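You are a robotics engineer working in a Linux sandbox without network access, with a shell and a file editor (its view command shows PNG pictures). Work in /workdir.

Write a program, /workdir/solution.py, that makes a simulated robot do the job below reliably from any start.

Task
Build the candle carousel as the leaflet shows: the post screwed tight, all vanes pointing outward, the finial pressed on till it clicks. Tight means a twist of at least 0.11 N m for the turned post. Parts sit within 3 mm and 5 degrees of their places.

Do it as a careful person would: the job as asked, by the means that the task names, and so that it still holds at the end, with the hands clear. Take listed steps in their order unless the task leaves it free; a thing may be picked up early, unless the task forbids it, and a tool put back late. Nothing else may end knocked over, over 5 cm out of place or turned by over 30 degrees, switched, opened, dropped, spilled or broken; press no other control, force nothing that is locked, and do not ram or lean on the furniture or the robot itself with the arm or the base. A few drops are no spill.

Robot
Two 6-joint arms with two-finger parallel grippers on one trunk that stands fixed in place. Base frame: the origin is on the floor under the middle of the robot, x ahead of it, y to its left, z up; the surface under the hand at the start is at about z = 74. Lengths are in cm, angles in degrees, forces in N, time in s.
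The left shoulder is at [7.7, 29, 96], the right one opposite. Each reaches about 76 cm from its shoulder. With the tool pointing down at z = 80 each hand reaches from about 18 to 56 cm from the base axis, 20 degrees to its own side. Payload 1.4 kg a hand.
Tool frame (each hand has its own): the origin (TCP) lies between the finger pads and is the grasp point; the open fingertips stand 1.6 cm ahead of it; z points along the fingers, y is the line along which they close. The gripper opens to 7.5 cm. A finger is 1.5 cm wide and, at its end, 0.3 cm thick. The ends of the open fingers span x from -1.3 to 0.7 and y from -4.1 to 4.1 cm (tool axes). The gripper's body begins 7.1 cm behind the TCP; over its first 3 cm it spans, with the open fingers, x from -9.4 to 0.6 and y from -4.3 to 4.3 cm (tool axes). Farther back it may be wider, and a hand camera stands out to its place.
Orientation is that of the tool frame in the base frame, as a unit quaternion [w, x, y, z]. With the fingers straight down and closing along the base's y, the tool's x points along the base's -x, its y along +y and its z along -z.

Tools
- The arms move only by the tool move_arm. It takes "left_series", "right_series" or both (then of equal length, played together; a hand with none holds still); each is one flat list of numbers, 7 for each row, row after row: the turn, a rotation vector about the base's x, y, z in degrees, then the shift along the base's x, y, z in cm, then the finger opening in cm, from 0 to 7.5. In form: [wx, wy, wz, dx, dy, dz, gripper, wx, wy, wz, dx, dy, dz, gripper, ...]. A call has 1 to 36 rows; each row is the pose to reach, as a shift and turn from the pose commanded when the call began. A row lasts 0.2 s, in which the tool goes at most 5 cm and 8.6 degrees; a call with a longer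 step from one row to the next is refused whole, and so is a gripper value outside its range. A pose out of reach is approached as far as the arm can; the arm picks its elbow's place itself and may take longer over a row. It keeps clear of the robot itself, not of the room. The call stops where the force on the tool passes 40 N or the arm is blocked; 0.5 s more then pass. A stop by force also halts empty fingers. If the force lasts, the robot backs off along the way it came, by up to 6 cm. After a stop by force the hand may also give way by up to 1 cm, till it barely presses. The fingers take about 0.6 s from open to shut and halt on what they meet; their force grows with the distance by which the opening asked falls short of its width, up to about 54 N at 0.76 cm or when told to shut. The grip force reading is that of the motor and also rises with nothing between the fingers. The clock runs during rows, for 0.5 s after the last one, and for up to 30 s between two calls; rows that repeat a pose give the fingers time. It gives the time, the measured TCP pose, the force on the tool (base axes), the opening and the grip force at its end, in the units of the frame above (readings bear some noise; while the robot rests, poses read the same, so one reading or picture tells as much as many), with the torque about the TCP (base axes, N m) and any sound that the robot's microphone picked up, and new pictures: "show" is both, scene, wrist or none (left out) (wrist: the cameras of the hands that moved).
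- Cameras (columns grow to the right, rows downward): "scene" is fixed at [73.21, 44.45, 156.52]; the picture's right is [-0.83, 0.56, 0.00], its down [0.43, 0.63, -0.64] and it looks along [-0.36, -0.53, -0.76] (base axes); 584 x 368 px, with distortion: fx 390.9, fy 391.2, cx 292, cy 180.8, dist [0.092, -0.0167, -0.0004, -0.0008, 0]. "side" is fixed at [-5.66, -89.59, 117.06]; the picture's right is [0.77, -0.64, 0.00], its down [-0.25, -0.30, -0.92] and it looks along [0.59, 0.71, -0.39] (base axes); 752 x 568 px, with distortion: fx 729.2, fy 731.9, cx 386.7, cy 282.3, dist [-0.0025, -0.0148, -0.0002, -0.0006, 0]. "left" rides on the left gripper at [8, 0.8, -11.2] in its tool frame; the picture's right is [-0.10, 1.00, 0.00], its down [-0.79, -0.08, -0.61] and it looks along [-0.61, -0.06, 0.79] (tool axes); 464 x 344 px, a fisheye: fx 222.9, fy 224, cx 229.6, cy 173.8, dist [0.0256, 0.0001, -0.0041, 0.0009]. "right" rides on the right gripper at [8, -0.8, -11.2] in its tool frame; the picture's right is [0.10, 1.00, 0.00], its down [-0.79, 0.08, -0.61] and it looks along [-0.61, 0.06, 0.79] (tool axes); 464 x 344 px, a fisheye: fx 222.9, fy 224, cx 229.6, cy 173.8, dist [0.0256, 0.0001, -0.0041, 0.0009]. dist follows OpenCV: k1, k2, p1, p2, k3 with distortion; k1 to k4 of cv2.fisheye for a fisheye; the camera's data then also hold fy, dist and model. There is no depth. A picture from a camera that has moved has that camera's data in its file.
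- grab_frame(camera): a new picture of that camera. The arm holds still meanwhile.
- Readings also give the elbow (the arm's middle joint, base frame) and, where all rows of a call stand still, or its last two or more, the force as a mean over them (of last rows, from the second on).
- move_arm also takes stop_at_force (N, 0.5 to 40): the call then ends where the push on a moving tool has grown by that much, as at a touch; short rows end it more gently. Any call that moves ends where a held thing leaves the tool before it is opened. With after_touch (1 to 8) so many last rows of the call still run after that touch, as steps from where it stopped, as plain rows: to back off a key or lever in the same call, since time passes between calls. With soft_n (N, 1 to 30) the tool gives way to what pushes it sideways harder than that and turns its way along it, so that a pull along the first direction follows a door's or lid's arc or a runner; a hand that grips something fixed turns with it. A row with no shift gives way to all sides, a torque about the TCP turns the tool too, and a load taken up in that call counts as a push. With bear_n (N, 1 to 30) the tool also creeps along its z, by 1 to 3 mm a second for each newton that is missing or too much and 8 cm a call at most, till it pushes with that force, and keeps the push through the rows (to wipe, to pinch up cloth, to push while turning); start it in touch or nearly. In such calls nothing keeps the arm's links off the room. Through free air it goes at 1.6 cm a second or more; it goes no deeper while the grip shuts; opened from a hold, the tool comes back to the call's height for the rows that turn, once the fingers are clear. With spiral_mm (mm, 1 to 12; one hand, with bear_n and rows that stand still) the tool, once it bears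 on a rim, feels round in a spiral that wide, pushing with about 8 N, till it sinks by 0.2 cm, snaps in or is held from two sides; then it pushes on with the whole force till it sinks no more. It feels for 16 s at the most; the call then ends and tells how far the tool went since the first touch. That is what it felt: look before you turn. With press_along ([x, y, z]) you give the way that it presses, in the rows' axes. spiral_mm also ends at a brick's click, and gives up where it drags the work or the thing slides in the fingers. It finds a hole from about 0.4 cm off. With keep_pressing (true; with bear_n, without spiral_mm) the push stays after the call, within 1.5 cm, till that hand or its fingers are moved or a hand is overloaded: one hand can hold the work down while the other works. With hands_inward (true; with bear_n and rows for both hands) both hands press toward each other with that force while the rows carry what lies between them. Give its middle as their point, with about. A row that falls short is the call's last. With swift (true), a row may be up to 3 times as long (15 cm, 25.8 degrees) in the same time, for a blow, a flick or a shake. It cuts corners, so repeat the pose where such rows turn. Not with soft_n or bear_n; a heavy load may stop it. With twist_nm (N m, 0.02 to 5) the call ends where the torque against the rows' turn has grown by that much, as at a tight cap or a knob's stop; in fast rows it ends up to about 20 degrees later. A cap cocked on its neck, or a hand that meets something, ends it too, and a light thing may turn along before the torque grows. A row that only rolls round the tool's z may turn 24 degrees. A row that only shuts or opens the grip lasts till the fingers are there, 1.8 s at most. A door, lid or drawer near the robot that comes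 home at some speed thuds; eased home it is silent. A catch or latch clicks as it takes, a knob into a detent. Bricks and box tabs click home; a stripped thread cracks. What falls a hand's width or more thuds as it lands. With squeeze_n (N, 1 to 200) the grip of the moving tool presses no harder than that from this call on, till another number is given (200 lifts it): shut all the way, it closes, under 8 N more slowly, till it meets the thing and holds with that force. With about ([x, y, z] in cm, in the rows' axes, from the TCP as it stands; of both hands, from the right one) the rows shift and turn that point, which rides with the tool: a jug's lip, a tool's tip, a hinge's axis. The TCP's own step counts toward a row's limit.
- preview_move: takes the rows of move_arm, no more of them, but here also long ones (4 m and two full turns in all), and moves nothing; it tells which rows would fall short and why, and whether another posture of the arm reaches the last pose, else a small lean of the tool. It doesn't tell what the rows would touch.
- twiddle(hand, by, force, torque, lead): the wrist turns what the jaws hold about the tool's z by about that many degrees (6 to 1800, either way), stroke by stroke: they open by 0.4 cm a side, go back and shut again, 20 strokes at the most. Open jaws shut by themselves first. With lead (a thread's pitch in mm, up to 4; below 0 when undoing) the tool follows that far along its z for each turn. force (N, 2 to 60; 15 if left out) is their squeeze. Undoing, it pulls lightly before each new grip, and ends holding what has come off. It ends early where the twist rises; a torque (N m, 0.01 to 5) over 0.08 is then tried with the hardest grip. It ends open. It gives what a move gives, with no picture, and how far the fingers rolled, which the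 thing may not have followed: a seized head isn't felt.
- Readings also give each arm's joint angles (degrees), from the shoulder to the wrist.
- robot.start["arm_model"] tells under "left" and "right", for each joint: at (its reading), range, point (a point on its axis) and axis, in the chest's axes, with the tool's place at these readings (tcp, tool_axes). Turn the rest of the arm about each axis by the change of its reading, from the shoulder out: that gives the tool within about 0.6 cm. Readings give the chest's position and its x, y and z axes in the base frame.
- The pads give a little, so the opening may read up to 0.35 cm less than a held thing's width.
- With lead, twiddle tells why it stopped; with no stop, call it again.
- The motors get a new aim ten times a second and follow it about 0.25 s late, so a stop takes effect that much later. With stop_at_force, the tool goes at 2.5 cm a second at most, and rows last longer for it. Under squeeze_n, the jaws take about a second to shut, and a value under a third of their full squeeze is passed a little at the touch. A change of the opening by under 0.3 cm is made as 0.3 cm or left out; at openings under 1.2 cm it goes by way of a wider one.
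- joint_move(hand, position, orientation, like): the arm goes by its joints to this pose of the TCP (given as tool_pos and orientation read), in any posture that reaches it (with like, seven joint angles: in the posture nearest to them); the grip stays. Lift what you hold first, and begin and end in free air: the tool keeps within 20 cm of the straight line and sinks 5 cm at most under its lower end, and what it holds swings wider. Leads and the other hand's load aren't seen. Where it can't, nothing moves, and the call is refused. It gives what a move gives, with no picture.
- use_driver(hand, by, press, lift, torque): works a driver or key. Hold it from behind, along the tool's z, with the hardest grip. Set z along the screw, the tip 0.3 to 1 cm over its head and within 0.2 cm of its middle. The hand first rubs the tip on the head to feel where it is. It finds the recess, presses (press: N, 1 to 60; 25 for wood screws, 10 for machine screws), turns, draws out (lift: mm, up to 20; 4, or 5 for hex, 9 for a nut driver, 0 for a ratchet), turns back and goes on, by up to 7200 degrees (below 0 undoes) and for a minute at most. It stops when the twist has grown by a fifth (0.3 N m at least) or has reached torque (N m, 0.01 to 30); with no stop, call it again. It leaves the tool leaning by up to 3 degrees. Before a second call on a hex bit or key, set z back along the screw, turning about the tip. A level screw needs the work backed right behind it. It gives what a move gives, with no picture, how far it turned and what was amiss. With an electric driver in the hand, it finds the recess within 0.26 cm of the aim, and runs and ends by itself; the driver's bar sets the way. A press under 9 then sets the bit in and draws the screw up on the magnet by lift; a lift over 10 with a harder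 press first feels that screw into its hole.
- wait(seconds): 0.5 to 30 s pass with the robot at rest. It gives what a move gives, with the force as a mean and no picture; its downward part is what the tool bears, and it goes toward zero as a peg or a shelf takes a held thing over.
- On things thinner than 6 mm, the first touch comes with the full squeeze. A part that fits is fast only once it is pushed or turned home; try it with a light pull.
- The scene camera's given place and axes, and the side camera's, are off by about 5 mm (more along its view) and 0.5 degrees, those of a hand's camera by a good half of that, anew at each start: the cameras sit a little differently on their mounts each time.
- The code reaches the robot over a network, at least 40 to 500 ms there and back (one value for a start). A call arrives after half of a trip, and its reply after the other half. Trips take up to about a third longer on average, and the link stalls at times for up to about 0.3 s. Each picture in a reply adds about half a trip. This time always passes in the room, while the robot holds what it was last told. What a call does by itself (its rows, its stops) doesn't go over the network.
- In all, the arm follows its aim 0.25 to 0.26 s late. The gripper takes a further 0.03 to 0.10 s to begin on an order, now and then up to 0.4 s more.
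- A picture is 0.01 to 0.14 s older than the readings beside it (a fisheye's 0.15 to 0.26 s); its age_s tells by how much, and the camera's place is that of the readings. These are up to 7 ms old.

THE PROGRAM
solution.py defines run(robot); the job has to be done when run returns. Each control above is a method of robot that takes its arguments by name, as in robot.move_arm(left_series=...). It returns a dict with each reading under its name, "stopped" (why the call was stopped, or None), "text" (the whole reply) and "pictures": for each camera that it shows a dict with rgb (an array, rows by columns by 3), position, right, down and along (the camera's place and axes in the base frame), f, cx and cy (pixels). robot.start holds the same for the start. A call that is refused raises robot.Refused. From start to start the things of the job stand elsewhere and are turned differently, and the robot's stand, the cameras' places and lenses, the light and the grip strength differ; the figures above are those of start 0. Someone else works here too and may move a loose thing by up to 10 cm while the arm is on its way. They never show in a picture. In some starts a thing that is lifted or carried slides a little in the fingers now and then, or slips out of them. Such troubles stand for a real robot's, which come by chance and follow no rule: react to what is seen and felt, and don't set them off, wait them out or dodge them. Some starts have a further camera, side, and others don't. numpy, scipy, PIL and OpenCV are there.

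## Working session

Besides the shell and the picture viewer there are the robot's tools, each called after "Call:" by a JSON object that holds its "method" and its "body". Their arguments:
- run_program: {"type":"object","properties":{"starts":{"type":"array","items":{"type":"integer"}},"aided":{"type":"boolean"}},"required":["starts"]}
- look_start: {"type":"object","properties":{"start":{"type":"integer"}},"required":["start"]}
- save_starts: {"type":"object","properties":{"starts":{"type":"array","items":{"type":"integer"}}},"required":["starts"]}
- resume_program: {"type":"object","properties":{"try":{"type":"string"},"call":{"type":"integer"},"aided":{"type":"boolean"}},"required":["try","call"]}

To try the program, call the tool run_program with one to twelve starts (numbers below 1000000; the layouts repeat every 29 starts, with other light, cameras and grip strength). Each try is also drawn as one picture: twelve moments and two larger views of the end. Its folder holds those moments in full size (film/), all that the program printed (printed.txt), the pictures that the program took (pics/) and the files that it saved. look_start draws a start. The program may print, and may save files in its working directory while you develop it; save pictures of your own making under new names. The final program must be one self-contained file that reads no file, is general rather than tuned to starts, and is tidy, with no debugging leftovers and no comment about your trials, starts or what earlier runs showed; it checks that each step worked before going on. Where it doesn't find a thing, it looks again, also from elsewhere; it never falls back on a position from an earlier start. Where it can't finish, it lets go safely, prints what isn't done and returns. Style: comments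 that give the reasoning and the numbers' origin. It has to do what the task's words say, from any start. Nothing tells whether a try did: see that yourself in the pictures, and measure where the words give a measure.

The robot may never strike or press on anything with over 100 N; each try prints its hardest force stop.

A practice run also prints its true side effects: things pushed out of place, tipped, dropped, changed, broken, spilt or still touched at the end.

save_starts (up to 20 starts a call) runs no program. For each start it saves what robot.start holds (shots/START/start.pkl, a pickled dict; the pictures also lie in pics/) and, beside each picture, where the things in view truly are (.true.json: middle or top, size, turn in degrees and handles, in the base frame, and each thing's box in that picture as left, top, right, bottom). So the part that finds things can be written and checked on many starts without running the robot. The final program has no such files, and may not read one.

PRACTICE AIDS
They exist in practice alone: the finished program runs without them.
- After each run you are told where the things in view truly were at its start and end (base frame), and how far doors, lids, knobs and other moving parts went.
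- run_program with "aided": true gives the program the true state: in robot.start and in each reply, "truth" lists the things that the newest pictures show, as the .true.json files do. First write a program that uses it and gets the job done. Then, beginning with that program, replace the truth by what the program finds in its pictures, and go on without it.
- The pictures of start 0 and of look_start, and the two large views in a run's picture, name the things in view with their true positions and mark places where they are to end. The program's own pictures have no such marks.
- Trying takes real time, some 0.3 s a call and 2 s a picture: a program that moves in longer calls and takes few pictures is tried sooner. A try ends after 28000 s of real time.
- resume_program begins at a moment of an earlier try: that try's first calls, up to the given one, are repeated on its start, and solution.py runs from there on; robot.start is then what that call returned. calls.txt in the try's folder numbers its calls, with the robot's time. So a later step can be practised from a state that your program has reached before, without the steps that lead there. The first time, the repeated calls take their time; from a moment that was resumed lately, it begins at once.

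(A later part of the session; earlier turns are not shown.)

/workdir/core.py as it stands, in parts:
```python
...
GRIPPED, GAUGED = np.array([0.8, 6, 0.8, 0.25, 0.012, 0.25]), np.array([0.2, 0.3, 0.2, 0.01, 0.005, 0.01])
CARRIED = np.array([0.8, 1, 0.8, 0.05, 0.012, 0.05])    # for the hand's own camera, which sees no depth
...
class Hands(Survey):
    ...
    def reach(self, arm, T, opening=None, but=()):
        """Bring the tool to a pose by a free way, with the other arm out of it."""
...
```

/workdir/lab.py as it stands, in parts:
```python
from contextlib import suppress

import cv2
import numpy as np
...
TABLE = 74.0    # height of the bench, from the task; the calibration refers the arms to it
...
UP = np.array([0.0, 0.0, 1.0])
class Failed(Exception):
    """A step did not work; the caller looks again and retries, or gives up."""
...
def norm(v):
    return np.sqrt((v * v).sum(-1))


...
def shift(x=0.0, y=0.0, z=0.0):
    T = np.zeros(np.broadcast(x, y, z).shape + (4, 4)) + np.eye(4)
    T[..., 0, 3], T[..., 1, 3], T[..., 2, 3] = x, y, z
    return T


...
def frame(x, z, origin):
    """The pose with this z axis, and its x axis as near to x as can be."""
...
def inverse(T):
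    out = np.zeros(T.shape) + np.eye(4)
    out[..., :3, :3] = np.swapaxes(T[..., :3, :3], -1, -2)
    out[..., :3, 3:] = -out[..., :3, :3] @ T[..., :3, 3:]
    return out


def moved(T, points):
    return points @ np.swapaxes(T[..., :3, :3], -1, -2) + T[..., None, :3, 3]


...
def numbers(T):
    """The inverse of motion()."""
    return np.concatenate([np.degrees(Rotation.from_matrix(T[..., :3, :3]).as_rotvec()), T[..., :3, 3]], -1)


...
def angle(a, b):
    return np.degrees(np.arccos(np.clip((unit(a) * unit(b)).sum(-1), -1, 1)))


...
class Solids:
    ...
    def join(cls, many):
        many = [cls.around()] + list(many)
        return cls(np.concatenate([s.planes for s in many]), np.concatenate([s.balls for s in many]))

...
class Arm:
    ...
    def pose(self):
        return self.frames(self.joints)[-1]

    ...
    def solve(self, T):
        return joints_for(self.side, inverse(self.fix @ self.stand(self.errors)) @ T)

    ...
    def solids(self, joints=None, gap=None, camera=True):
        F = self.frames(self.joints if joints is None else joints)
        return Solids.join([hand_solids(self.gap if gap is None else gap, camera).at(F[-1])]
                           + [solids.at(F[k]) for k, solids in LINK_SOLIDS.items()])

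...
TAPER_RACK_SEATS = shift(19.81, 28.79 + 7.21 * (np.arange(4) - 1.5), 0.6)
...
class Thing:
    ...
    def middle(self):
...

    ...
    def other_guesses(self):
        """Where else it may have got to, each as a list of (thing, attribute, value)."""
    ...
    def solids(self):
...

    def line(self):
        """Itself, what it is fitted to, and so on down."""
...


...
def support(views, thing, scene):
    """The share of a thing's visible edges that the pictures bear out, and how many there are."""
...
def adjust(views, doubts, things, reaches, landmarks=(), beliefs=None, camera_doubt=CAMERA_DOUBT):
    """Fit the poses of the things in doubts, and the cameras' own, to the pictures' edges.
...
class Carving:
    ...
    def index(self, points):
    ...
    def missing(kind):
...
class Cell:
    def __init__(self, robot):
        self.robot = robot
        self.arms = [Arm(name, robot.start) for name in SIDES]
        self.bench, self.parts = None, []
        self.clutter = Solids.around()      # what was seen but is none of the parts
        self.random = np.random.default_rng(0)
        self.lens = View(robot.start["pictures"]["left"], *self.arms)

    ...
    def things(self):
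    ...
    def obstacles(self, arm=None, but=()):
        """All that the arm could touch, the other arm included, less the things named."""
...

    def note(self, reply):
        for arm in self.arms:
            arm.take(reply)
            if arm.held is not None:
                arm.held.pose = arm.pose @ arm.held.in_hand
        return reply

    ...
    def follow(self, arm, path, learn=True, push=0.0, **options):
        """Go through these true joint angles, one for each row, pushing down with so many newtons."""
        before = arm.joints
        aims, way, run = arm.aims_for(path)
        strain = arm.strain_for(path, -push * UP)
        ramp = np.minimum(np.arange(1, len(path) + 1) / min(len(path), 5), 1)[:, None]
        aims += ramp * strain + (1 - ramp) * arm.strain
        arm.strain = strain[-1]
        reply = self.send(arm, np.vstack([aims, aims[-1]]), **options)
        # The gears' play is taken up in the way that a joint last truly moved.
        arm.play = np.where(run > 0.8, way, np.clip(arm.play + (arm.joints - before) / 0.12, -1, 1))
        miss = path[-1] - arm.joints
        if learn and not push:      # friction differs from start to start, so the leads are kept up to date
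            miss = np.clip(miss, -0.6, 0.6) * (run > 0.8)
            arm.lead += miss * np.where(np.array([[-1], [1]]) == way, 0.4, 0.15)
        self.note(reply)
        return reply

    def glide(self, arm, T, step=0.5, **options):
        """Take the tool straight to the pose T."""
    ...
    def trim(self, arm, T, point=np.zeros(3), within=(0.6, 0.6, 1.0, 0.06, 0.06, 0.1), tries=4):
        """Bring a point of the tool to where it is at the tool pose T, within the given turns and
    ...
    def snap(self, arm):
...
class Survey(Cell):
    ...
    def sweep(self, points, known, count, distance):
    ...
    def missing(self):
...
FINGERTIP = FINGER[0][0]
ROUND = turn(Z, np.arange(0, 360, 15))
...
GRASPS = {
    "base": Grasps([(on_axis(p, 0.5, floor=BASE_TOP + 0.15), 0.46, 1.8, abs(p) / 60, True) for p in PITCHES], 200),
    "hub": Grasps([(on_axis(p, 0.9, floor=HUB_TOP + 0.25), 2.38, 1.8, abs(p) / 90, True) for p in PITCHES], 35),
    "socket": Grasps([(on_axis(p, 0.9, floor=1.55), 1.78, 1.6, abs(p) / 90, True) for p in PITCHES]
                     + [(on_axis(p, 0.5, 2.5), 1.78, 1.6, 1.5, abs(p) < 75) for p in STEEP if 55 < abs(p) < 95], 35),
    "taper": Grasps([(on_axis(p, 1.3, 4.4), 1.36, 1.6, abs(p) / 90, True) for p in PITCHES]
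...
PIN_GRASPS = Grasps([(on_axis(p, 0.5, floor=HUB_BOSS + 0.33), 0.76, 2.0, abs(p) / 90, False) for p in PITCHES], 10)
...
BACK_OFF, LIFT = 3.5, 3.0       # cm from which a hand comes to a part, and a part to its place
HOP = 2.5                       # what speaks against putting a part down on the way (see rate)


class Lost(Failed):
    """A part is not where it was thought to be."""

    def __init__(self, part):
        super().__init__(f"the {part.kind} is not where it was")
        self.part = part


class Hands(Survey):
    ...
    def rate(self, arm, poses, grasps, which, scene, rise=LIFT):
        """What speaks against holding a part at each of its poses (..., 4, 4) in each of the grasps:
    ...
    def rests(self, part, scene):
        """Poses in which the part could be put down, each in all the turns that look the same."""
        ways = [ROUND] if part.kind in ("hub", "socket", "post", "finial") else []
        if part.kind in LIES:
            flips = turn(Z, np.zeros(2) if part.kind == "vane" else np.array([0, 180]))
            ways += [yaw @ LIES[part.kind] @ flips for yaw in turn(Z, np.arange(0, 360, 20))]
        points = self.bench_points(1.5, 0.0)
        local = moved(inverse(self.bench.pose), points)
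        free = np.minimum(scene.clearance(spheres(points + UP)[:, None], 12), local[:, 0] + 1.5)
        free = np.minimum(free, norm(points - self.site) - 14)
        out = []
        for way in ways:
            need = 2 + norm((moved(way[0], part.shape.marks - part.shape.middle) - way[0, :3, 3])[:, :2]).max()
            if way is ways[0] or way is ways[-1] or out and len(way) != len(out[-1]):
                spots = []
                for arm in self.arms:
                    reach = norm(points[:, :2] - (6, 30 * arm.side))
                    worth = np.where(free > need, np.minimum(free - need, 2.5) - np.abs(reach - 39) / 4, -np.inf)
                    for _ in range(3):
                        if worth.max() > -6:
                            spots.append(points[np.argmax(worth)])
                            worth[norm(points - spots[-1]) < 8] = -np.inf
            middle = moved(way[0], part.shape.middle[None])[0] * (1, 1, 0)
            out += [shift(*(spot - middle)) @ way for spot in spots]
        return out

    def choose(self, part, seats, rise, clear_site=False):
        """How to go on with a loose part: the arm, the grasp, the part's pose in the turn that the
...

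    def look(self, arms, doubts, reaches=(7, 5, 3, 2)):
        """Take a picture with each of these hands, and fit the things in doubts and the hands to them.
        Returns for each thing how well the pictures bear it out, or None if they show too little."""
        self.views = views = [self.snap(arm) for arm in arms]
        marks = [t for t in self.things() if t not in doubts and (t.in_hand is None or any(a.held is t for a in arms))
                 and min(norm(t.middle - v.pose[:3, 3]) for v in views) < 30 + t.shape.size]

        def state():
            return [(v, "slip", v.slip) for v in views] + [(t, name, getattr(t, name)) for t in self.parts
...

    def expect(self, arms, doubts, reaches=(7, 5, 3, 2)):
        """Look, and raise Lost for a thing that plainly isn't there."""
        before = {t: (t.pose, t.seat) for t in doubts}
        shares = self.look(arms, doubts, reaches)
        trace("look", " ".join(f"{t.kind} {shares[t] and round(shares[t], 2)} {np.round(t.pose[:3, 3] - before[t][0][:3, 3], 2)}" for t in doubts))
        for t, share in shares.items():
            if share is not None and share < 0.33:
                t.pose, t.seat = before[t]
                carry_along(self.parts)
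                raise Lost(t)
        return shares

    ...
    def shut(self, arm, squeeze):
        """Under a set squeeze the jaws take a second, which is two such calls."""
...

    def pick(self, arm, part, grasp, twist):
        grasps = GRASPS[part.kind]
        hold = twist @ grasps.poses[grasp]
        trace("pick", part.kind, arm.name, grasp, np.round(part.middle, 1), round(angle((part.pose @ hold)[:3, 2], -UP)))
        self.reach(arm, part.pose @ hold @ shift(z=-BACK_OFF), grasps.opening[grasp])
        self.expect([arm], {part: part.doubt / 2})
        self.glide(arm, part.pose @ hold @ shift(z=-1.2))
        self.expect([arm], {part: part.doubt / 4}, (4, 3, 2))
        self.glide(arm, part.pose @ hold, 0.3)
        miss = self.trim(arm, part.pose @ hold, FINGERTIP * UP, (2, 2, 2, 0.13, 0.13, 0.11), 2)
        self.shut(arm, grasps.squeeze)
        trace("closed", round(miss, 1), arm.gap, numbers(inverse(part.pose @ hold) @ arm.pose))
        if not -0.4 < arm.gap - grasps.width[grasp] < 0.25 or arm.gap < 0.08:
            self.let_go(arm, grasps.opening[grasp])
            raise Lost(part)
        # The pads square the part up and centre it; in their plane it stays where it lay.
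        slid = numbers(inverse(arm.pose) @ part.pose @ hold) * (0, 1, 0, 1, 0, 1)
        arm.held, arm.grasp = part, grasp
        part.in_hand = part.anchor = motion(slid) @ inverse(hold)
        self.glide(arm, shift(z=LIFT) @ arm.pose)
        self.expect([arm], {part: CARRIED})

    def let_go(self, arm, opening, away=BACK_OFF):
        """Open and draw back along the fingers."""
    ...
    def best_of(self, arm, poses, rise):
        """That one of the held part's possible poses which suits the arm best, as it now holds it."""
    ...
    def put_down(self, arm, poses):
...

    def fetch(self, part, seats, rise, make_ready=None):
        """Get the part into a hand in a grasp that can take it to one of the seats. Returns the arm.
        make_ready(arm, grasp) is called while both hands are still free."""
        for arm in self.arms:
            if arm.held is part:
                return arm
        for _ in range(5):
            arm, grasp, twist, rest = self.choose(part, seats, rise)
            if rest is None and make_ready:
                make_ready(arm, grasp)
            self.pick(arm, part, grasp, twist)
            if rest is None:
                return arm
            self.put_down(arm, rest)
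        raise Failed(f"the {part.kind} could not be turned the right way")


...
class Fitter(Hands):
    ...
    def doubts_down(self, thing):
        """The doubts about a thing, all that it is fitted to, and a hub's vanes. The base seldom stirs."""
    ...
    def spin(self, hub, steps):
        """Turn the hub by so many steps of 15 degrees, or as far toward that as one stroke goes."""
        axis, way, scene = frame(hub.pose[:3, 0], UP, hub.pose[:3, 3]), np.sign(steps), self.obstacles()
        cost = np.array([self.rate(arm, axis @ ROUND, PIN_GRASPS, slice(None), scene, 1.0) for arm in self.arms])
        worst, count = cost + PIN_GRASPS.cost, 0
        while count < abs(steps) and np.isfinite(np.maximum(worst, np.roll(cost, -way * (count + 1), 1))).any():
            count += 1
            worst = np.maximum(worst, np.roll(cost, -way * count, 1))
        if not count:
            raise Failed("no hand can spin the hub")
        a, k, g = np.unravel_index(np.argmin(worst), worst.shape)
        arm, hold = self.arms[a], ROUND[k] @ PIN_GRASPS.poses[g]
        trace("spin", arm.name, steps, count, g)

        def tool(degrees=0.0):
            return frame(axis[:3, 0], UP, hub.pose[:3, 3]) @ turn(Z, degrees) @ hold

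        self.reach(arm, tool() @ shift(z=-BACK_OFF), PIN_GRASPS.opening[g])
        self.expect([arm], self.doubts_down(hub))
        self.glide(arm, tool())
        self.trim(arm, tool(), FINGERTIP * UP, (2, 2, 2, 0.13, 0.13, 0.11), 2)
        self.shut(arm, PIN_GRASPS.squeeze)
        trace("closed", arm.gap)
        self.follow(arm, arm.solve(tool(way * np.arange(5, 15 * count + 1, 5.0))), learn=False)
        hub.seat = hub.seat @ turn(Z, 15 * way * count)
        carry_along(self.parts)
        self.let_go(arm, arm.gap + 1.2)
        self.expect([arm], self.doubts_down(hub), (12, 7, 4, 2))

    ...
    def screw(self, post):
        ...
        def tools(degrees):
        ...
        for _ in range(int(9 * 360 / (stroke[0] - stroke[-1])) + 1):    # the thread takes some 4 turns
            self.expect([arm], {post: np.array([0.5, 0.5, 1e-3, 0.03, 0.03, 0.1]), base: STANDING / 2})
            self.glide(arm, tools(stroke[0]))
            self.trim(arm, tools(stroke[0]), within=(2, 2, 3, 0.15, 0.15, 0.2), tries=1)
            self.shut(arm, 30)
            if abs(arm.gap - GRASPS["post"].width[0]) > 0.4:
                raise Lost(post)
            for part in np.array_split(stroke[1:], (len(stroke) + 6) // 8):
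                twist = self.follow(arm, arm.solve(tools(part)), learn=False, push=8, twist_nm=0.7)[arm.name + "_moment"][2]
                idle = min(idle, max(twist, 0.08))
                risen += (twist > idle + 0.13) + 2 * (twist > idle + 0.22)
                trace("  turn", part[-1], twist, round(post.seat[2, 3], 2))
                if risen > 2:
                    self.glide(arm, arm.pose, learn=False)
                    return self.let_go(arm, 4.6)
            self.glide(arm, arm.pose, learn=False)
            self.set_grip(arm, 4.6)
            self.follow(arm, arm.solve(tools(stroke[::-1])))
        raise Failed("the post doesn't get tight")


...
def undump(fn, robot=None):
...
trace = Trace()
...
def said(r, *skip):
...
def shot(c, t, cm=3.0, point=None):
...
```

View /workdir/runs/030_start0/shots.png

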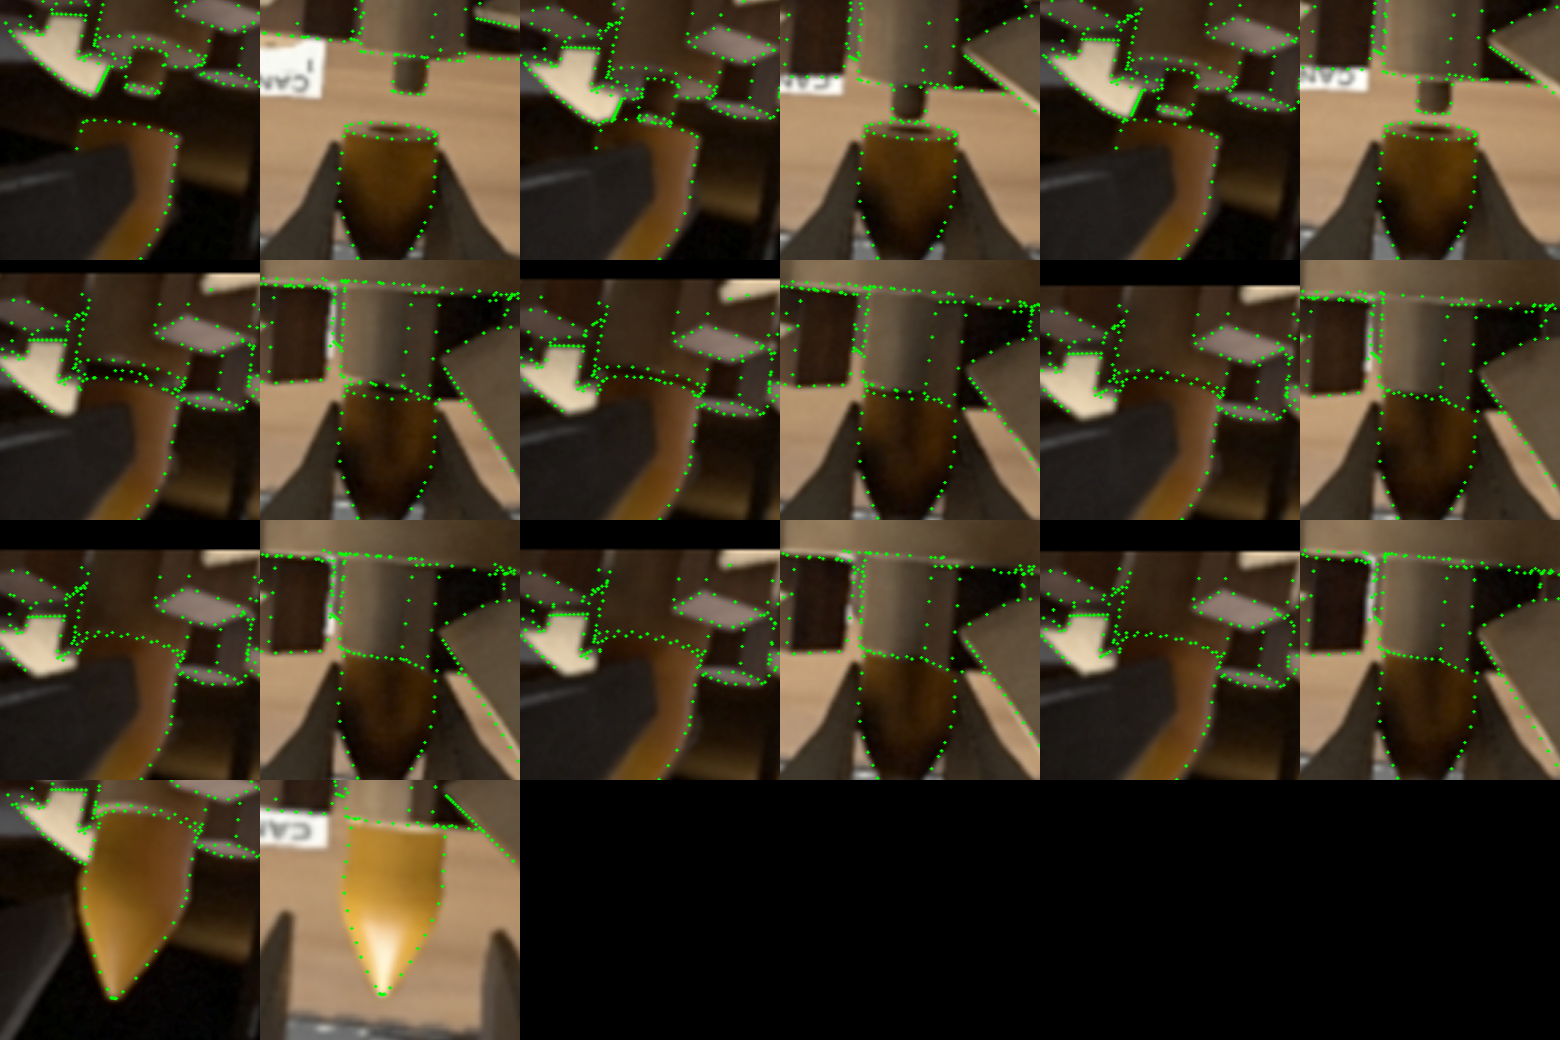

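```bash
cd /workdir
cat src/70_survey.py; sed -n '/^def turn_to_holes/,$p' src/55_search.py
```

```text
# ---------------------------------------------------------------------------------------------
# The survey: find the bench, calibrate the arms on it, then find the parts.
# ---------------------------------------------------------------------------------------------

def find_bench(views):
    """The bench's pose to a cm or two, from its racks against the mat, in uncalibrated pictures."""
    xs, ys = np.arange(5, 80, 0.5), np.arange(-80, 80, 0.5)
    px, py = np.meshgrid(np.arange(-3, 26, 0.5), np.arange(-48, 48, 0.5), indexing="ij")
    outside = np.min([np.maximum(np.abs(px - T[0, 3]) - half_x, np.abs(py - T[1, 3]) - half_y)
                      for T, half_x, half_y, _ in RACKS], 0)
    wood, mat = (outside < 0) | (px < -1), ((outside > 1) & (outside < 4)) | ((px > 1.5) & (px < 4))
    pattern = (wood / wood.sum() - mat / mat.sum()).astype(np.float32)
    total = 0
    for view in views:
        rgb, seen = view.colours(box(xs, ys, (TABLE + 1,)))
        plan = (seen * np.where(is_mat(rgb), -1, 1)).reshape(len(xs), len(ys)).astype(np.float32)
        total = total + cv2.dilate(cv2.matchTemplate(plan, pattern, cv2.TM_CCORR), np.ones((5, 5)))
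    i, j = np.unravel_index(np.argmax(cv2.GaussianBlur(total, (0, 0), 2)), total.shape)
    return shift(xs[i] - px[0, 0], ys[j] - py[0, 0], TABLE)


def swing_onto(view, bench):
    """Turn an uncalibrated camera, by up to 8 degrees each way, till the racks' outline has mat outside it."""
    P, uv, normal, outer = view.outline(bench, bench.solids())
    if outer.sum() < 20:
        return
    P, normal = P[outer], normal[outer]
    # The bench's front edge is the one outline that has its mat on the inside.
    sign = np.where(moved(inverse(bench.pose) @ view.pose, P)[:, 0] < 1, -1, 1)
    across = 4 * unit(view.slopes(P, normal)) * (sign * norm(P) / view.focal[0])[:, None]
    mat = cv2.GaussianBlur(is_mat(view.image.astype(np.float32)).astype(np.float32), (0, 0), 2)
    turns = np.stack(grid(np.arange(-7, 7.1), np.arange(-7, 7.1), np.arange(-8, 8.1, 2), 0, 0, 0), -1)
    sides = []
    for side in (P + across, P - across):
        uv = view.project(moved(motion(-turns), side[::2])).astype(np.float32)
        sides.append(cv2.remap(mat, uv[..., 0], uv[..., 1], cv2.INTER_NEAREST, borderMode=cv2.BORDER_REPLICATE))
    view.slip = turns[np.argmax((sides[0] - sides[1]).mean(1) - 0.001 * (turns ** 2).sum(1))]
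    view.place()


class Survey(Cell):
    def calibrate(self, reaches, camera_doubt=CAMERA_DOUBT):
        doubts = {self.bench: np.array([1e-3, 1e-3, 0.5, 3, 3, 1e-3])}
        doubts.update({t: t.doubt for t in self.parts})
        adjust(self.views, doubts, self.things(), reaches, beliefs=self.beliefs, camera_doubt=camera_doubt)

    def sweep(self, points, known, count, distance):
        for _ in range(count):
            for arm in self.arms:
                arm.fix = np.eye(4)
                if arm.held is None and self.viewpoint(arm, points, known, distance):
                    self.views.append(self.snap(arm))

    def lock_on(self):
        """Find the bench and calibrate both arms on its racks."""
        for arm in self.arms:
            self.rest(arm)
        self.views = []
        points = box(np.arange(30, 56, 6), np.arange(-54, 55, 6), (TABLE,))
        known = np.zeros((len(points), 3, 3))
        for _ in range(3):
            self.bench = None
            self.sweep(points, known, 4, (24, 32))
            self.beliefs = {arm: seat_from_fingers([v for v in self.views if v.arm is arm]) for arm in self.arms}
            for view in self.views:
                view.arm.errors, view.slip = self.beliefs[view.arm][0].copy(), np.zeros(6)
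                view.place()
            self.bench = Thing("bench", find_bench(self.views))
            for view in self.views:
                swing_onto(view, self.bench)
            for turn_doubt, reach in ((3, 8), (1.5, 6), (0.8, 5), (0.4, 4)):
                self.calibrate([reach] * 2, CAMERA_DOUBT * turn_doubt / CAMERA_DOUBT[0])
            for view in self.views:     # one that locked on wrongly starts afresh from the common fit
                view.slip = np.zeros(6)
            self.calibrate([8, 5, 3, 2])
            shares = [support([v for v in self.views if v.arm is arm], self.bench, self.bench.solids())[0] for arm in self.arms]
            if min(shares) > 0.45:
                return
        raise Failed("the bench with its racks was not found")

    def bench_points(self, spacing, z=1.0):
        """Points over the bench that an arm can reach."""
        points = moved(self.bench.pose, box(np.arange(0, 58, spacing), np.arange(-63, 64, spacing), (z,)))
        near = cdist(points[:, :2], [(6, 30), (6, -30)]).min(1) < 76
        return points[near & (FURNITURE.at(self.bench.pose).clearance(spheres(points)[:, None]) > 0)]

    def missing(self):
        return [kind for kind, count in COUNTS.items() if sum(t.kind == kind for t in self.parts) < count]

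    def search(self, centre=None, radius=14):
        """Look for the missing parts round a place, or all over the bench."""
        low, high = self.bench.pose[:2, 3] + (-9, -BENCH_HALF_WIDTH), self.bench.pose[:2, 3] + (55, BENCH_HALF_WIDTH)
        points = self.bench_points(6 if centre is None else 3)
        if centre is not None:
            low, high = np.maximum(low, centre[:2] - radius - 6), np.minimum(high, centre[:2] + radius + 6)
            points = points[np.argsort(norm(points[:, :2] - centre[:2]))[:int(radius ** 2 / 3)]]
        # Till they are found, the whole layer that they may fill is kept clear of.
        height = 8.5 if "taper" in self.missing() else 5.5
        self.clutter = Solids.around(box(*zip(low, high), (TABLE, TABLE + height)))
        known = np.zeros((len(points), 3, 3))
        if self.parts:
            self.views = []
        else:
            known = self.in_sight(np.array([view.pose for view in self.views]), points).sum(0)
        self.sweep(points, known, (7 if centre is None else 4), (20, 30) if centre is None else (16, 26))
        self.clutter = Solids.around()
        if self.parts:
            for view in self.views:
                adjust([view], {}, self.things(), [5, 3, 2], self.things())
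        else:
            self.calibrate([8, 5, 3, 2])
        found, rest = find_parts(self.views, self.bench, [t for t in self.parts if t.in_hand is None], low, high)
        self.parts += found
        return rest

    def recover(self, centre=None):
        """Find whatever is missing: near where it was, then anywhere, then at what is left unexplained."""
        for attempt in range(5):
            if not self.missing():
                return
            rest = self.search(centre)
            centre = rest[self.random.integers(len(rest))] if centre is None and len(rest) else None
        if self.missing():
            raise Failed("not found: " + ", ".join(self.missing()))

    def survey(self):
        self.lock_on()
        self.search()
        self.calibrate([5, 3, 2])       # once more, now with the parts as marks too
        self.recover()
def turn_to_holes(views, thing):
    """Turn a base or hub about its axis till its holes lie on the darkest spots."""
    holes = BASE_HOLES if thing.kind == "base" else HUB_HOLES
    yaws = np.arange(0, 360 / len(holes), 2.0)
    points = (thing.pose @ turn(Z, yaws)[:, None] @ holes)[..., :3, 3]
    dark = np.zeros(len(yaws))
    for view in views:
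        rgb, seen = view.colours(points.reshape(-1, 3))
        if seen.any():
            light = rgb[:, 0] / max(np.median(rgb[seen, 0]), 1)
            dark += (seen * np.clip(1 - light, 0, 0.6)).reshape(len(yaws), -1).sum(1)
    thing.pose = thing.pose @ turn(Z, yaws[np.argmax(ndimage.uniform_filter1d(dark, 3, mode="wrap"))])


def settle(views, thing, others):
    """Fit a guess to the pictures. Returns the share of its edges that they bear out."""
    scene = Solids.join(t.solids() for t in others)
    views = telling_views(views, thing, scene, 6)
    if len(views) < 2:
        return 0.0
    things = others + [thing]
    upright = thing.tilt < 1 and thing.pose[2, 3] < TABLE + 0.36
    adjust(views, {thing: 2 * (STANDING if upright else LYING)}, things, [8, 6, 4, 3], camera_doubt=None)
    if upright or thing.kind in ("base", "hub") and thing.tilt < 4 and abs(thing.pose[2, 3] - TABLE) < 0.3:
        thing.pose = frame(thing.pose[:3, 0], UP, np.r_[thing.pose[:2, 3], TABLE])
        if thing.kind in ("base", "hub"):
            turn_to_holes(views, thing)
        adjust(views, {thing: STANDING}, things, [4, 3, 2], camera_doubt=None)
    share, count = support(views, thing, Solids.join([scene, thing.solids()]))
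    if thing.kind == "vane":    # the blade looks alike both ways round; the peg's place must not show mat
        peg = [view.colours(moved(thing.pose, box((0,), (0,), (-0.5, -1.0)))) for view in views]
        share -= 0.4 * np.mean([is_mat(rgb) & seen for rgb, seen in peg])
    return share * min(1, count / 60)


def overlaps(thing, others):
    """Whether a guess lies for a good part inside something known."""
    inner = spheres(moved(thing.pose, thing.shape.marks))[:, None]
    return np.mean(Solids.join(t.solids() for t in others).clearance(inner) < 0.2) > 0.5


def find_parts(views, bench, known, low, high):
    """The parts that are not among the known ones, as far as these views show them between two corners."""
    carving, found, doubtful = Carving(views, bench, low, high), [], []
    for thing in known:
        carving.explain(thing.solids())
    seats = {"taper": bench.pose @ TAPER_RACK_SEATS, "vane": bench.pose @ VANE_RACK_HOLES,
             "socket": bench.pose @ SOCKET_RACK_HOLES @ shift(z=-DISH)}
    # A vane or taper that is turned end over end about its middle looks much the same.
    twins = {"vane": BLADE @ turn(X, 180) @ inverse(BLADE), "taper": shift(z=6.3) @ turn(X, 180)}

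    def missing(kind):
        return COUNTS[kind] - sum(t.kind == kind for t in known + found)

    def take(thing):
        found.append(thing)
        carving.explain(thing.solids())

    for usual in (True, False):
        for kind in filter(missing, COUNTS):
            for pose in list(seats.get(kind, ())) * usual + carving.guesses(kind, 3 * missing(kind) + 5, usual):
                tries = [Thing(kind, pose)]
                if not missing(kind) or overlaps(tries[0], known + found) or not carving.allows(tries[0]):
                    continue
                shares = [settle(views, tries[0], [bench] + known + found)]
                while kind in twins and len(tries) < 3 and shares[-1] == max(shares) > 0.25:
                    tries.append(Thing(kind, tries[-1].pose @ twins[kind]))
                    shares.append(settle(views, tries[-1], [bench] + known + found))
                if overlaps(tries[np.argmax(shares)], known + found):
                    continue
                if max(shares) > 0.66:
                    take(tries[np.argmax(shares)])
                else:
                    doubtful.append((max(shares), tries[np.argmax(shares)]))
                tries[np.argmax(shares)].share = max(shares)
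    for share, thing in sorted(doubtful, key=lambda pair: -pair[0]):
        if share > 0.48 and missing(thing.kind) and not overlaps(thing, known + found):
            take(thing)
    find_parts.rest = [(round(a, 2), t.kind) for a, t in sorted(doubtful, key=lambda pair: -pair[0]) if not overlaps(t, known + found)][:3]
    return found, carving.unexplained(max(2, len(views) // 4))
```

```bash
cd /workdir; python - <<'E'
from lab import *
c=undump('runs/030_start0/s1.pkl')
for n,k,kw,r in c.log:
    if n==984: print({a:b for a,b in r.items() if a!='text' and 'left' not in a}); print(r['text'][-300:])
E
python - <<'E'
p='/workdir/src/80_hands.py'; s=open(p).read()
a=s.index("    def look(self"); b=s.index("    def expect(")
s=s[:a]+'''    def match(self, views, doubts, reaches, guesses=()):
        """Fit the things in doubts, and the cameras, to the views. Returns for each thing how well the
        pictures bear it out, or None if they show too little of it."""
        marks = [t for t in self.things() if t not in doubts and (t.in_hand is None or any(v.arm.held is t for v in views))
                 and min(norm(t.middle - v.pose[:3, 3]) for v in views) < 30 + t.shape.size]

        def state():
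            return [(v, "slip", v.slip) for v in views] + [(t, name, getattr(t, name)) for t in self.parts
                                                           for name in ("pose", "seat", "in_hand", "anchor")]

        def fitted(start, doubts, reaches):
            for entry in start:
                setattr(*entry)
            adjust(views, doubts, self.things(), reaches, marks)
            scene = Solids.join(t.solids() for t in self.things())
            shares = {t: support(views, t, scene) for t in doubts}
            worth = sum(share * min(count, 60) for share, count in shares.values())
            return worth, {t: share if count > 12 else None for t, (share, count) in shares.items()}, state()

        before = state()
        worth, shares, after = fitted(before, doubts, reaches)
        worst = min(doubts, key=lambda t: 1 if shares[t] is None else shares[t])
        if below(shares[worst], 0.55):      # it may have spun, slid or been nudged beyond the fit's reach
            fitted(before, doubts, ())
            loose = {**doubts, worst: worst.doubt}
            best = max((fitted(before + change, loose, (9, 6, 3, 2)) for change in worst.other_guesses() + list(guesses)),
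                       key=lambda result: result[0], default=(0,))
            trace("guessed", worst.kind, round(shares[worst], 2), round(worth), round(best[0]))
            if best[0] > worth + 5:
                worth, shares, after = best
        fitted(after, doubts, ())
        return shares

    def look(self, arms, doubts, reaches=(7, 5, 3, 2)):
        """Take a picture with each of these hands, match it, and correct the hand's place by it."""
        self.views = [self.snap(arm) for arm in arms]
        shares = self.match(self.views, doubts, reaches)
        for view in self.views:
            view.arm.fix = view.pose @ inverse(view.model) @ view.fix
        return shares

'''+s[b:]
s=s.replace('''            if share is not None and share < 0.33:
                t.pose, t.seat = before[t]
''','''            if below(share, ABSENT):
                shot(self, t, 6)
                t.pose, t.seat = before[t]
''')
s=s.replace('''class Lost(Failed):''','''def below(share, limit):
    return share is not None and share < limit


class Lost(Failed):''')
s=s.replace('''HOP = 2.5 ''','''ABSENT = 0.33                   # a thing that is there shows 0.6 to 0.9 of its edges; chance gives 0.2
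HOP = 2.5 ''')
s=s.replace('''        ways = [ROUND] if part.kind in ("hub", "socket", "post", "finial") else []''','''        ways = [] if part.kind == "vane" else [ROUND]''')
# take_hold, pick
a=s.index("    def pick(self"); b=s.index("        if not -0.4 < arm.gap - grasps.width")
s=s[:a]+'''    def close_on(self, arm, tool, squeeze):
        self.glide(arm, tool, 0.3)
        miss = self.trim(arm, tool, FINGERTIP * UP, (2, 2, 2, 0.13, 0.13, 0.11), 3)
        self.shut(arm, squeeze)
        trace("closed", round(miss, 1), arm.gap, numbers(inverse(tool) @ arm.pose))

    def pick(self, arm, part, grasp, twist):
        grasps = GRASPS[part.kind]
        hold = twist @ grasps.poses[grasp]
        trace("pick", part.kind, arm.name, grasp, np.round(part.middle, 1), round(angle((part.pose @ hold)[:3, 2], -UP)))
        self.reach(arm, part.pose @ hold @ shift(z=-BACK_OFF), grasps.opening[grasp])
        self.expect([arm], {part: part.doubt / 2})
        self.glide(arm, part.pose @ hold @ shift(z=-1.2))
        self.expect([arm], {part: part.doubt / 4}, (4, 3, 2))
        self.close_on(arm, part.pose @ hold, grasps.squeeze)
'''+s[b:]
a=s.index("    def fetch(")
s=s[:a]+'''    def move_aside(self, part, seats):
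        """Put a part down at a free spot, from which it is easy to take it to one of the seats."""
        self.current = part
        arm, grasp, twist, rest = self.choose(part, seats, LIFT, clear_site=True)
        self.pick(arm, part, grasp, twist)
        self.put_down(arm, rest)

    def set_down(self, arm):
        """Get rid of the held part: as it would lie or stand, or else as it is held, to topple as it will."""
        part = arm.held
        poses = np.concatenate(self.rests(part, self.obstacles(but=[part])))
        try:
            self.best_of(arm, poses, LIFT)
        except Failed:
            held = shift(*-part.middle) @ part.pose
            held = shift(z=TABLE - moved(held, part.shape.points)[:, 2].min()) @ held
            spots = np.unique(np.round(moved(poses, part.shape.middle[None])[:, 0, :2]), axis=0)
            poses = (shift(*spots.T)[:, None] @ ROUND @ held).reshape(-1, 4, 4)
        self.put_down(arm, poses)

'''+s[a:]
open(p,'w').write(s)

p='/workdir/src/87_turn.py'; s=open(p).read()
s=s.replace('''        self.glide(arm, tool())
        self.trim(arm, tool(), FINGERTIP * UP, (2, 2, 2, 0.13, 0.13, 0.11), 2)
        self.shut(arm, PIN_GRASPS.squeeze)
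        trace("closed", arm.gap)
''','''        self.close_on(arm, tool(), PIN_GRASPS.squeeze)
''')
s=s.replace('''                twist = self.follow(arm, arm.solve(tools(part)), learn=False, push=8, twist_nm=0.7)[arm.name + "_moment"][2]
''','''                try:
                    twist = self.follow(arm, arm.solve(tools(part)), learn=False, push=8, twist_nm=0.7)[arm.name + "_moment"][2]
                except Stopped as stop:
                    trace("screw stop", stop)
                    if "twist" not in str(stop) and "torque" not in str(stop):
                        raise
                    twist, risen = 0.7, 3
''')
s+='''
    def press(self, finial):
        """Press the finial home from above, where the wrist bears no moment. Push fits take up to 25 N."""
        grasps, upright = GRASPS["finial"], np.arange(5)
        poses = frame(finial.pose[:3, 0], UP, finial.pose[:3, 3]) @ ROUND
        cost = np.array([self.rate(arm, poses, grasps, upright, self.obstacles(but=[finial]), 1.0) for arm in self.arms])
        cost += 3 * grasps.cost[upright] + self.random.uniform(0, finial.tries, cost.shape)
        if not np.isfinite(cost.min()):
            raise Failed("no hand can press on the finial")
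        a, k, g = np.unravel_index(np.argmin(cost), cost.shape)
        arm, hold = self.arms[a], inverse(finial.pose) @ poses[k] @ grasps.poses[g]
        self.reach(arm, finial.pose @ hold @ shift(z=-BACK_OFF), grasps.opening[g])
        self.expect([arm], self.doubts_down(finial))
        self.close_on(arm, frame((finial.pose @ ROUND[k])[:3, 0], UP, finial.pose[:3, 3]) @ grasps.poses[g], grasps.squeeze)
        tool = arm.pose
        for push in (14, 21, 28, 35):
            if not self.clicked:
                reply = self.glide(arm, shift(z=-0.2) @ tool, 0.05, learn=False, push=push)
                trace("press", push, reply[arm.name + "_ft_force"], numbers(inverse(tool) @ arm.pose), said(reply))
        self.glide(arm, arm.pose, learn=False)
        self.let_go(arm, grasps.opening[g])
        if not self.clicked:
            raise Failed("the finial did not click")
'''
s=s.replace("arm, hold = self.arms[a], inverse(finial.pose) @ poses[k] @ grasps.poses[g]\n        self.reach(arm, finial.pose @ hold @ shift(z=-BACK_OFF), grasps.opening[g])",
 "arm, hold = self.arms[a], shift(*-finial.pose[:3, 3]) @ poses[k] @ grasps.poses[g]\n        self.reach(arm, shift(*finial.pose[:3, 3]) @ hold @ shift(z=-BACK_OFF), grasps.opening[g])")
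s=s.replace("self.close_on(arm, frame((finial.pose @ ROUND[k])[:3, 0], UP, finial.pose[:3, 3]) @ grasps.poses[g], grasps.squeeze)","self.close_on(arm, shift(*finial.pose[:3, 3]) @ hold, grasps.squeeze)")
open(p,'w').write(s)

p='/workdir/src/60_cell.py'; s=open(p).read()
s=s.replace('''    def note(self, reply):
''','''    def note(self, reply):
        self.clicked |= any(sound in str(reply.get("heard")) for sound in ("snap", "click"))
''')
s=s.replace('''        self.random = np''','''        self.clicked = False
        self.random = np''')
s=s.replace('''        before = arm.joints
        aims, way, run''','''        if not np.isfinite(path).all():
            raise Failed(f"the {arm.name} arm can't reach that far")
        before = arm.joints
        aims, way, run''')
open(p,'w').write(s)

p='/workdir/src/70_survey.py'; s=open(p).read()
s=s.replace('''        self.parts += found
''','''        for thing, seat in product(found, self.bench.pose @ TAPER_RACK_SEATS):
            if thing.kind == "taper" and thing.tilt < 6 and norm(thing.middle - seat[:3, 3] - thing.shape.middle) < 0.6:
                thing.pose = thing.anchor = seat    # the rack tells its place better than the pictures do
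        self.parts += found
        trace("found", [(t.kind, np.round(t.middle, 1), round(t.tilt)) for t in found], "missing", self.missing())
''')
s=s.replace('''        height = 8.5 if "taper" in self.missing() else 5.5
''','''        height = 8.5 if "taper" in self.missing() else 5.5
        if "base" in self.missing():
            height = max([height] + [t.middle[2] + t.shape.size - t.line()[-1].pose[2, 3] for t in self.parts if t.host])
''')
s=s.replace("self.sweep(points, known, (7 if centre is None else 4), (20, 30) if centre is None else (16, 26))",
"self.sweep(points, known, (7 if centre is None else 4), np.add((12, 22), max(height, 4 + 4 * (centre is None))))")
open(p,'w').write(s)
p='/workdir/src/10_geometry.py'; s=open(p).read()
s=s.replace("from contextlib import suppress\n","from contextlib import suppress\nfrom itertools import product\n"); open(p,'w').write(s)
E
grep -n "def shift" -A6 src/10_geometry.py; grep -n "def spread" -A8 src/10_geometry.py
```

```text
{'stopped': None, 'time': 1838.3, 'right_tool_pos': [35.17, -6.98, 95.42], 'right_orientation': [0.57, 0.068, 0.818, -0.003], 'right_ft_force': [-0.5, -3.9, 9.1], 'right_moment': [0.04, -0.04, 0.12], 'right_finger_gap': 2.21, 'right_grasp_force': 54.3, 'right_joint angles': [57.7, -3.1, 0.0, 136.2, -4.0, 146.4, 38.6], 'right_elbow': [6.3, -29.51, 122.4], "right joints allow a turn about the tool's z of": [80.0, -170.0], 'chest position': [-0.04, 0.01, 96.01], 'chest axes': [[1.0, 0.0, 0.0001], [0.0, 1.0, 0.0], [-0.0001, 0.0, 1.0]], 'heard': 'snap'}
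_grasp_force: 54.3
right_joint angles: [57.7, -3.1, 0.0, 136.2, -4.0, 146.4, 38.6]
right_elbow: [6.3, -29.51, 122.4]
right joints allow a turn about the tool's z of: [80.0, -170.0]
chest position: [-0.04, 0.01, 96.01]
chest axes: [[1.0, 0.0, 0.0001], [0.0, 1.0, 0.0], [-0.0001, 0.0, 1.0]]
heard: snap
38:def shift(x=0.0, y=0.0, z=0.0):
39-    T = np.zeros(np.broadcast(x, y, z).shape + (4, 4)) + np.eye(4)
40-    T[..., 0, 3], T[..., 1, 3], T[..., 2, 3] = x, y, z
41-    return T
42-
43-
44-def turn(axis, degrees):
100:def spread(points, count):
101-    """So many of the points, each as far as can be from those before it."""
102-    chosen, far = [], norm(points - points.mean(0))
103-    for k in range(count):
104-        chosen.append(points[np.argmax(far)])
105-        far = np.minimum(far if k else np.inf, norm(points - chosen[-1]))
106-    return np.array(chosen)
107-
108-
```

```bash
cd /workdir; grep -n "def \|^class " src/80_hands.py src/85_fit.py src/87_turn.py src/90_job.py | cut -c1-120; grep -n "clicked" src/*.py | cut -c1-140; grep -n "height" src/70_survey.py | cut -c1-170; cat build.sh
```

```text
src/80_hands.py:12:def below(share, limit):
src/80_hands.py:16:class Lost(Failed):
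src/80_hands.py:19:    def __init__(self, part):
src/80_hands.py:24:class Hands(Survey):
src/80_hands.py:29:    def wheel(self):
src/80_hands.py:33:    def rate(self, arm, poses, grasps, which, scene, rise=LIFT):
src/80_hands.py:52:    def rests(self, part, scene):
src/80_hands.py:78:    def choose(self, part, seats, rise, clear_site=False):
src/80_hands.py:112:    def match(self, views, doubts, reaches, guesses=()):
src/80_hands.py:118:        def state():
src/80_hands.py:122:        def fitted(start, doubts, reaches):
src/80_hands.py:145:    def look(self, arms, doubts, reaches=(7, 5, 3, 2)):
src/80_hands.py:153:    def expect(self, arms, doubts, reaches=(7, 5, 3, 2)):
src/80_hands.py:168:    def set_grip(self, arm, opening, **options):
src/80_hands.py:172:    def shut(self, arm, squeeze):
src/80_hands.py:178:    def reach(self, arm, T, opening=None, but=()):
src/80_hands.py:194:    def close_on(self, arm, tool, squeeze):
src/80_hands.py:200:    def pick(self, arm, part, grasp, twist):
src/80_hands.py:219:    def let_go(self, arm, opening, away=BACK_OFF):
src/80_hands.py:229:    def best_of(self, arm, poses, rise):
src/80_hands.py:243:    def put_down(self, arm, poses):
src/80_hands.py:258:    def move_aside(self, part, seats):
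src/80_hands.py:265:    def set_down(self, arm):
src/80_hands.py:278:    def fetch(self, part, seats, rise, make_ready=None):
src/85_fit.py:14:def tip_of(part):
src/85_fit.py:19:class Fitter(Hands):
src/85_fit.py:20:    def watch(self, arm, point, tools):
src/85_fit.py:35:    def doubts_down(self, thing):
src/85_fit.py:39:    def measure(self, part, host, seat, doubt=GAUGED):
src/85_fit.py:47:    def enter(self, arm, host, seat):
src/85_fit.py:52:        def tool(height):
src/85_fit.py:76:    def sink(self, arm, host, seat, height, push):
src/85_fit.py:85:    def leave(self, arm, host, seat):
src/87_turn.py:4:    def free_holes(self, host):
src/87_turn.py:10:    def spin(self, hub, steps):
src/87_turn.py:24:        def tool(degrees=0.0):
src/87_turn.py:36:    def spin_for(self, arm, grasp):
src/87_turn.py:46:    def screw(self, post):
src/87_turn.py:54:        def tools(degrees):
src/87_turn.py:96:    def press(self, finial):
src/90_job.py:7:class Job(Fitter):
src/90_job.py:10:    def choose_site(self):
src/90_job.py:19:    def seats_at_site(self, kind):
src/90_job.py:27:    def set_base(self):
src/90_job.py:39:    def find_holes(self):
src/90_job.py:51:    def places(self, kind):
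src/90_job.py:64:    def fit(self, part):
src/90_job.py:67:        def poses():
src/90_job.py:87:    def step(self):
src/60_cell.py:18:        self.clicked = False
src/60_cell.py:59:        self.clicked |= any(sound in str(reply.get("heard")) for sound in ("snap", "click"))
src/87_turn.py:111:            if not self.clicked:
src/87_turn.py:116:        if not self.clicked:
100:        height = 8.5 if "taper" in self.missing() else 5.5
102:            height = max([height] + [t.middle[2] + t.shape.size - t.line()[-1].pose[2, 3] for t in self.parts if t.host])
103:        self.clutter = Solids.around(box(*zip(low, high), (TABLE, TABLE + height)))
109:        self.sweep(points, known, (7 if centre is None else 4), np.add((12, 22), max(height, 4 + 4 * (centre is None))))
#!/bin/bash
# usage: build.sh [devfile]  -> core.py (all of src), solution.py (core + devfile)
cd /workdir; cat src/*.py > core.py; cp core.py solution.py
if [ -n "$1" ]; then cat dev/common.py >> solution.py; cat dev/$1.py >> solution.py; fi
python3 -c "import ast;ast.parse(open('solution.py').read())"
cat core.py dev/common.py > lab.py
```

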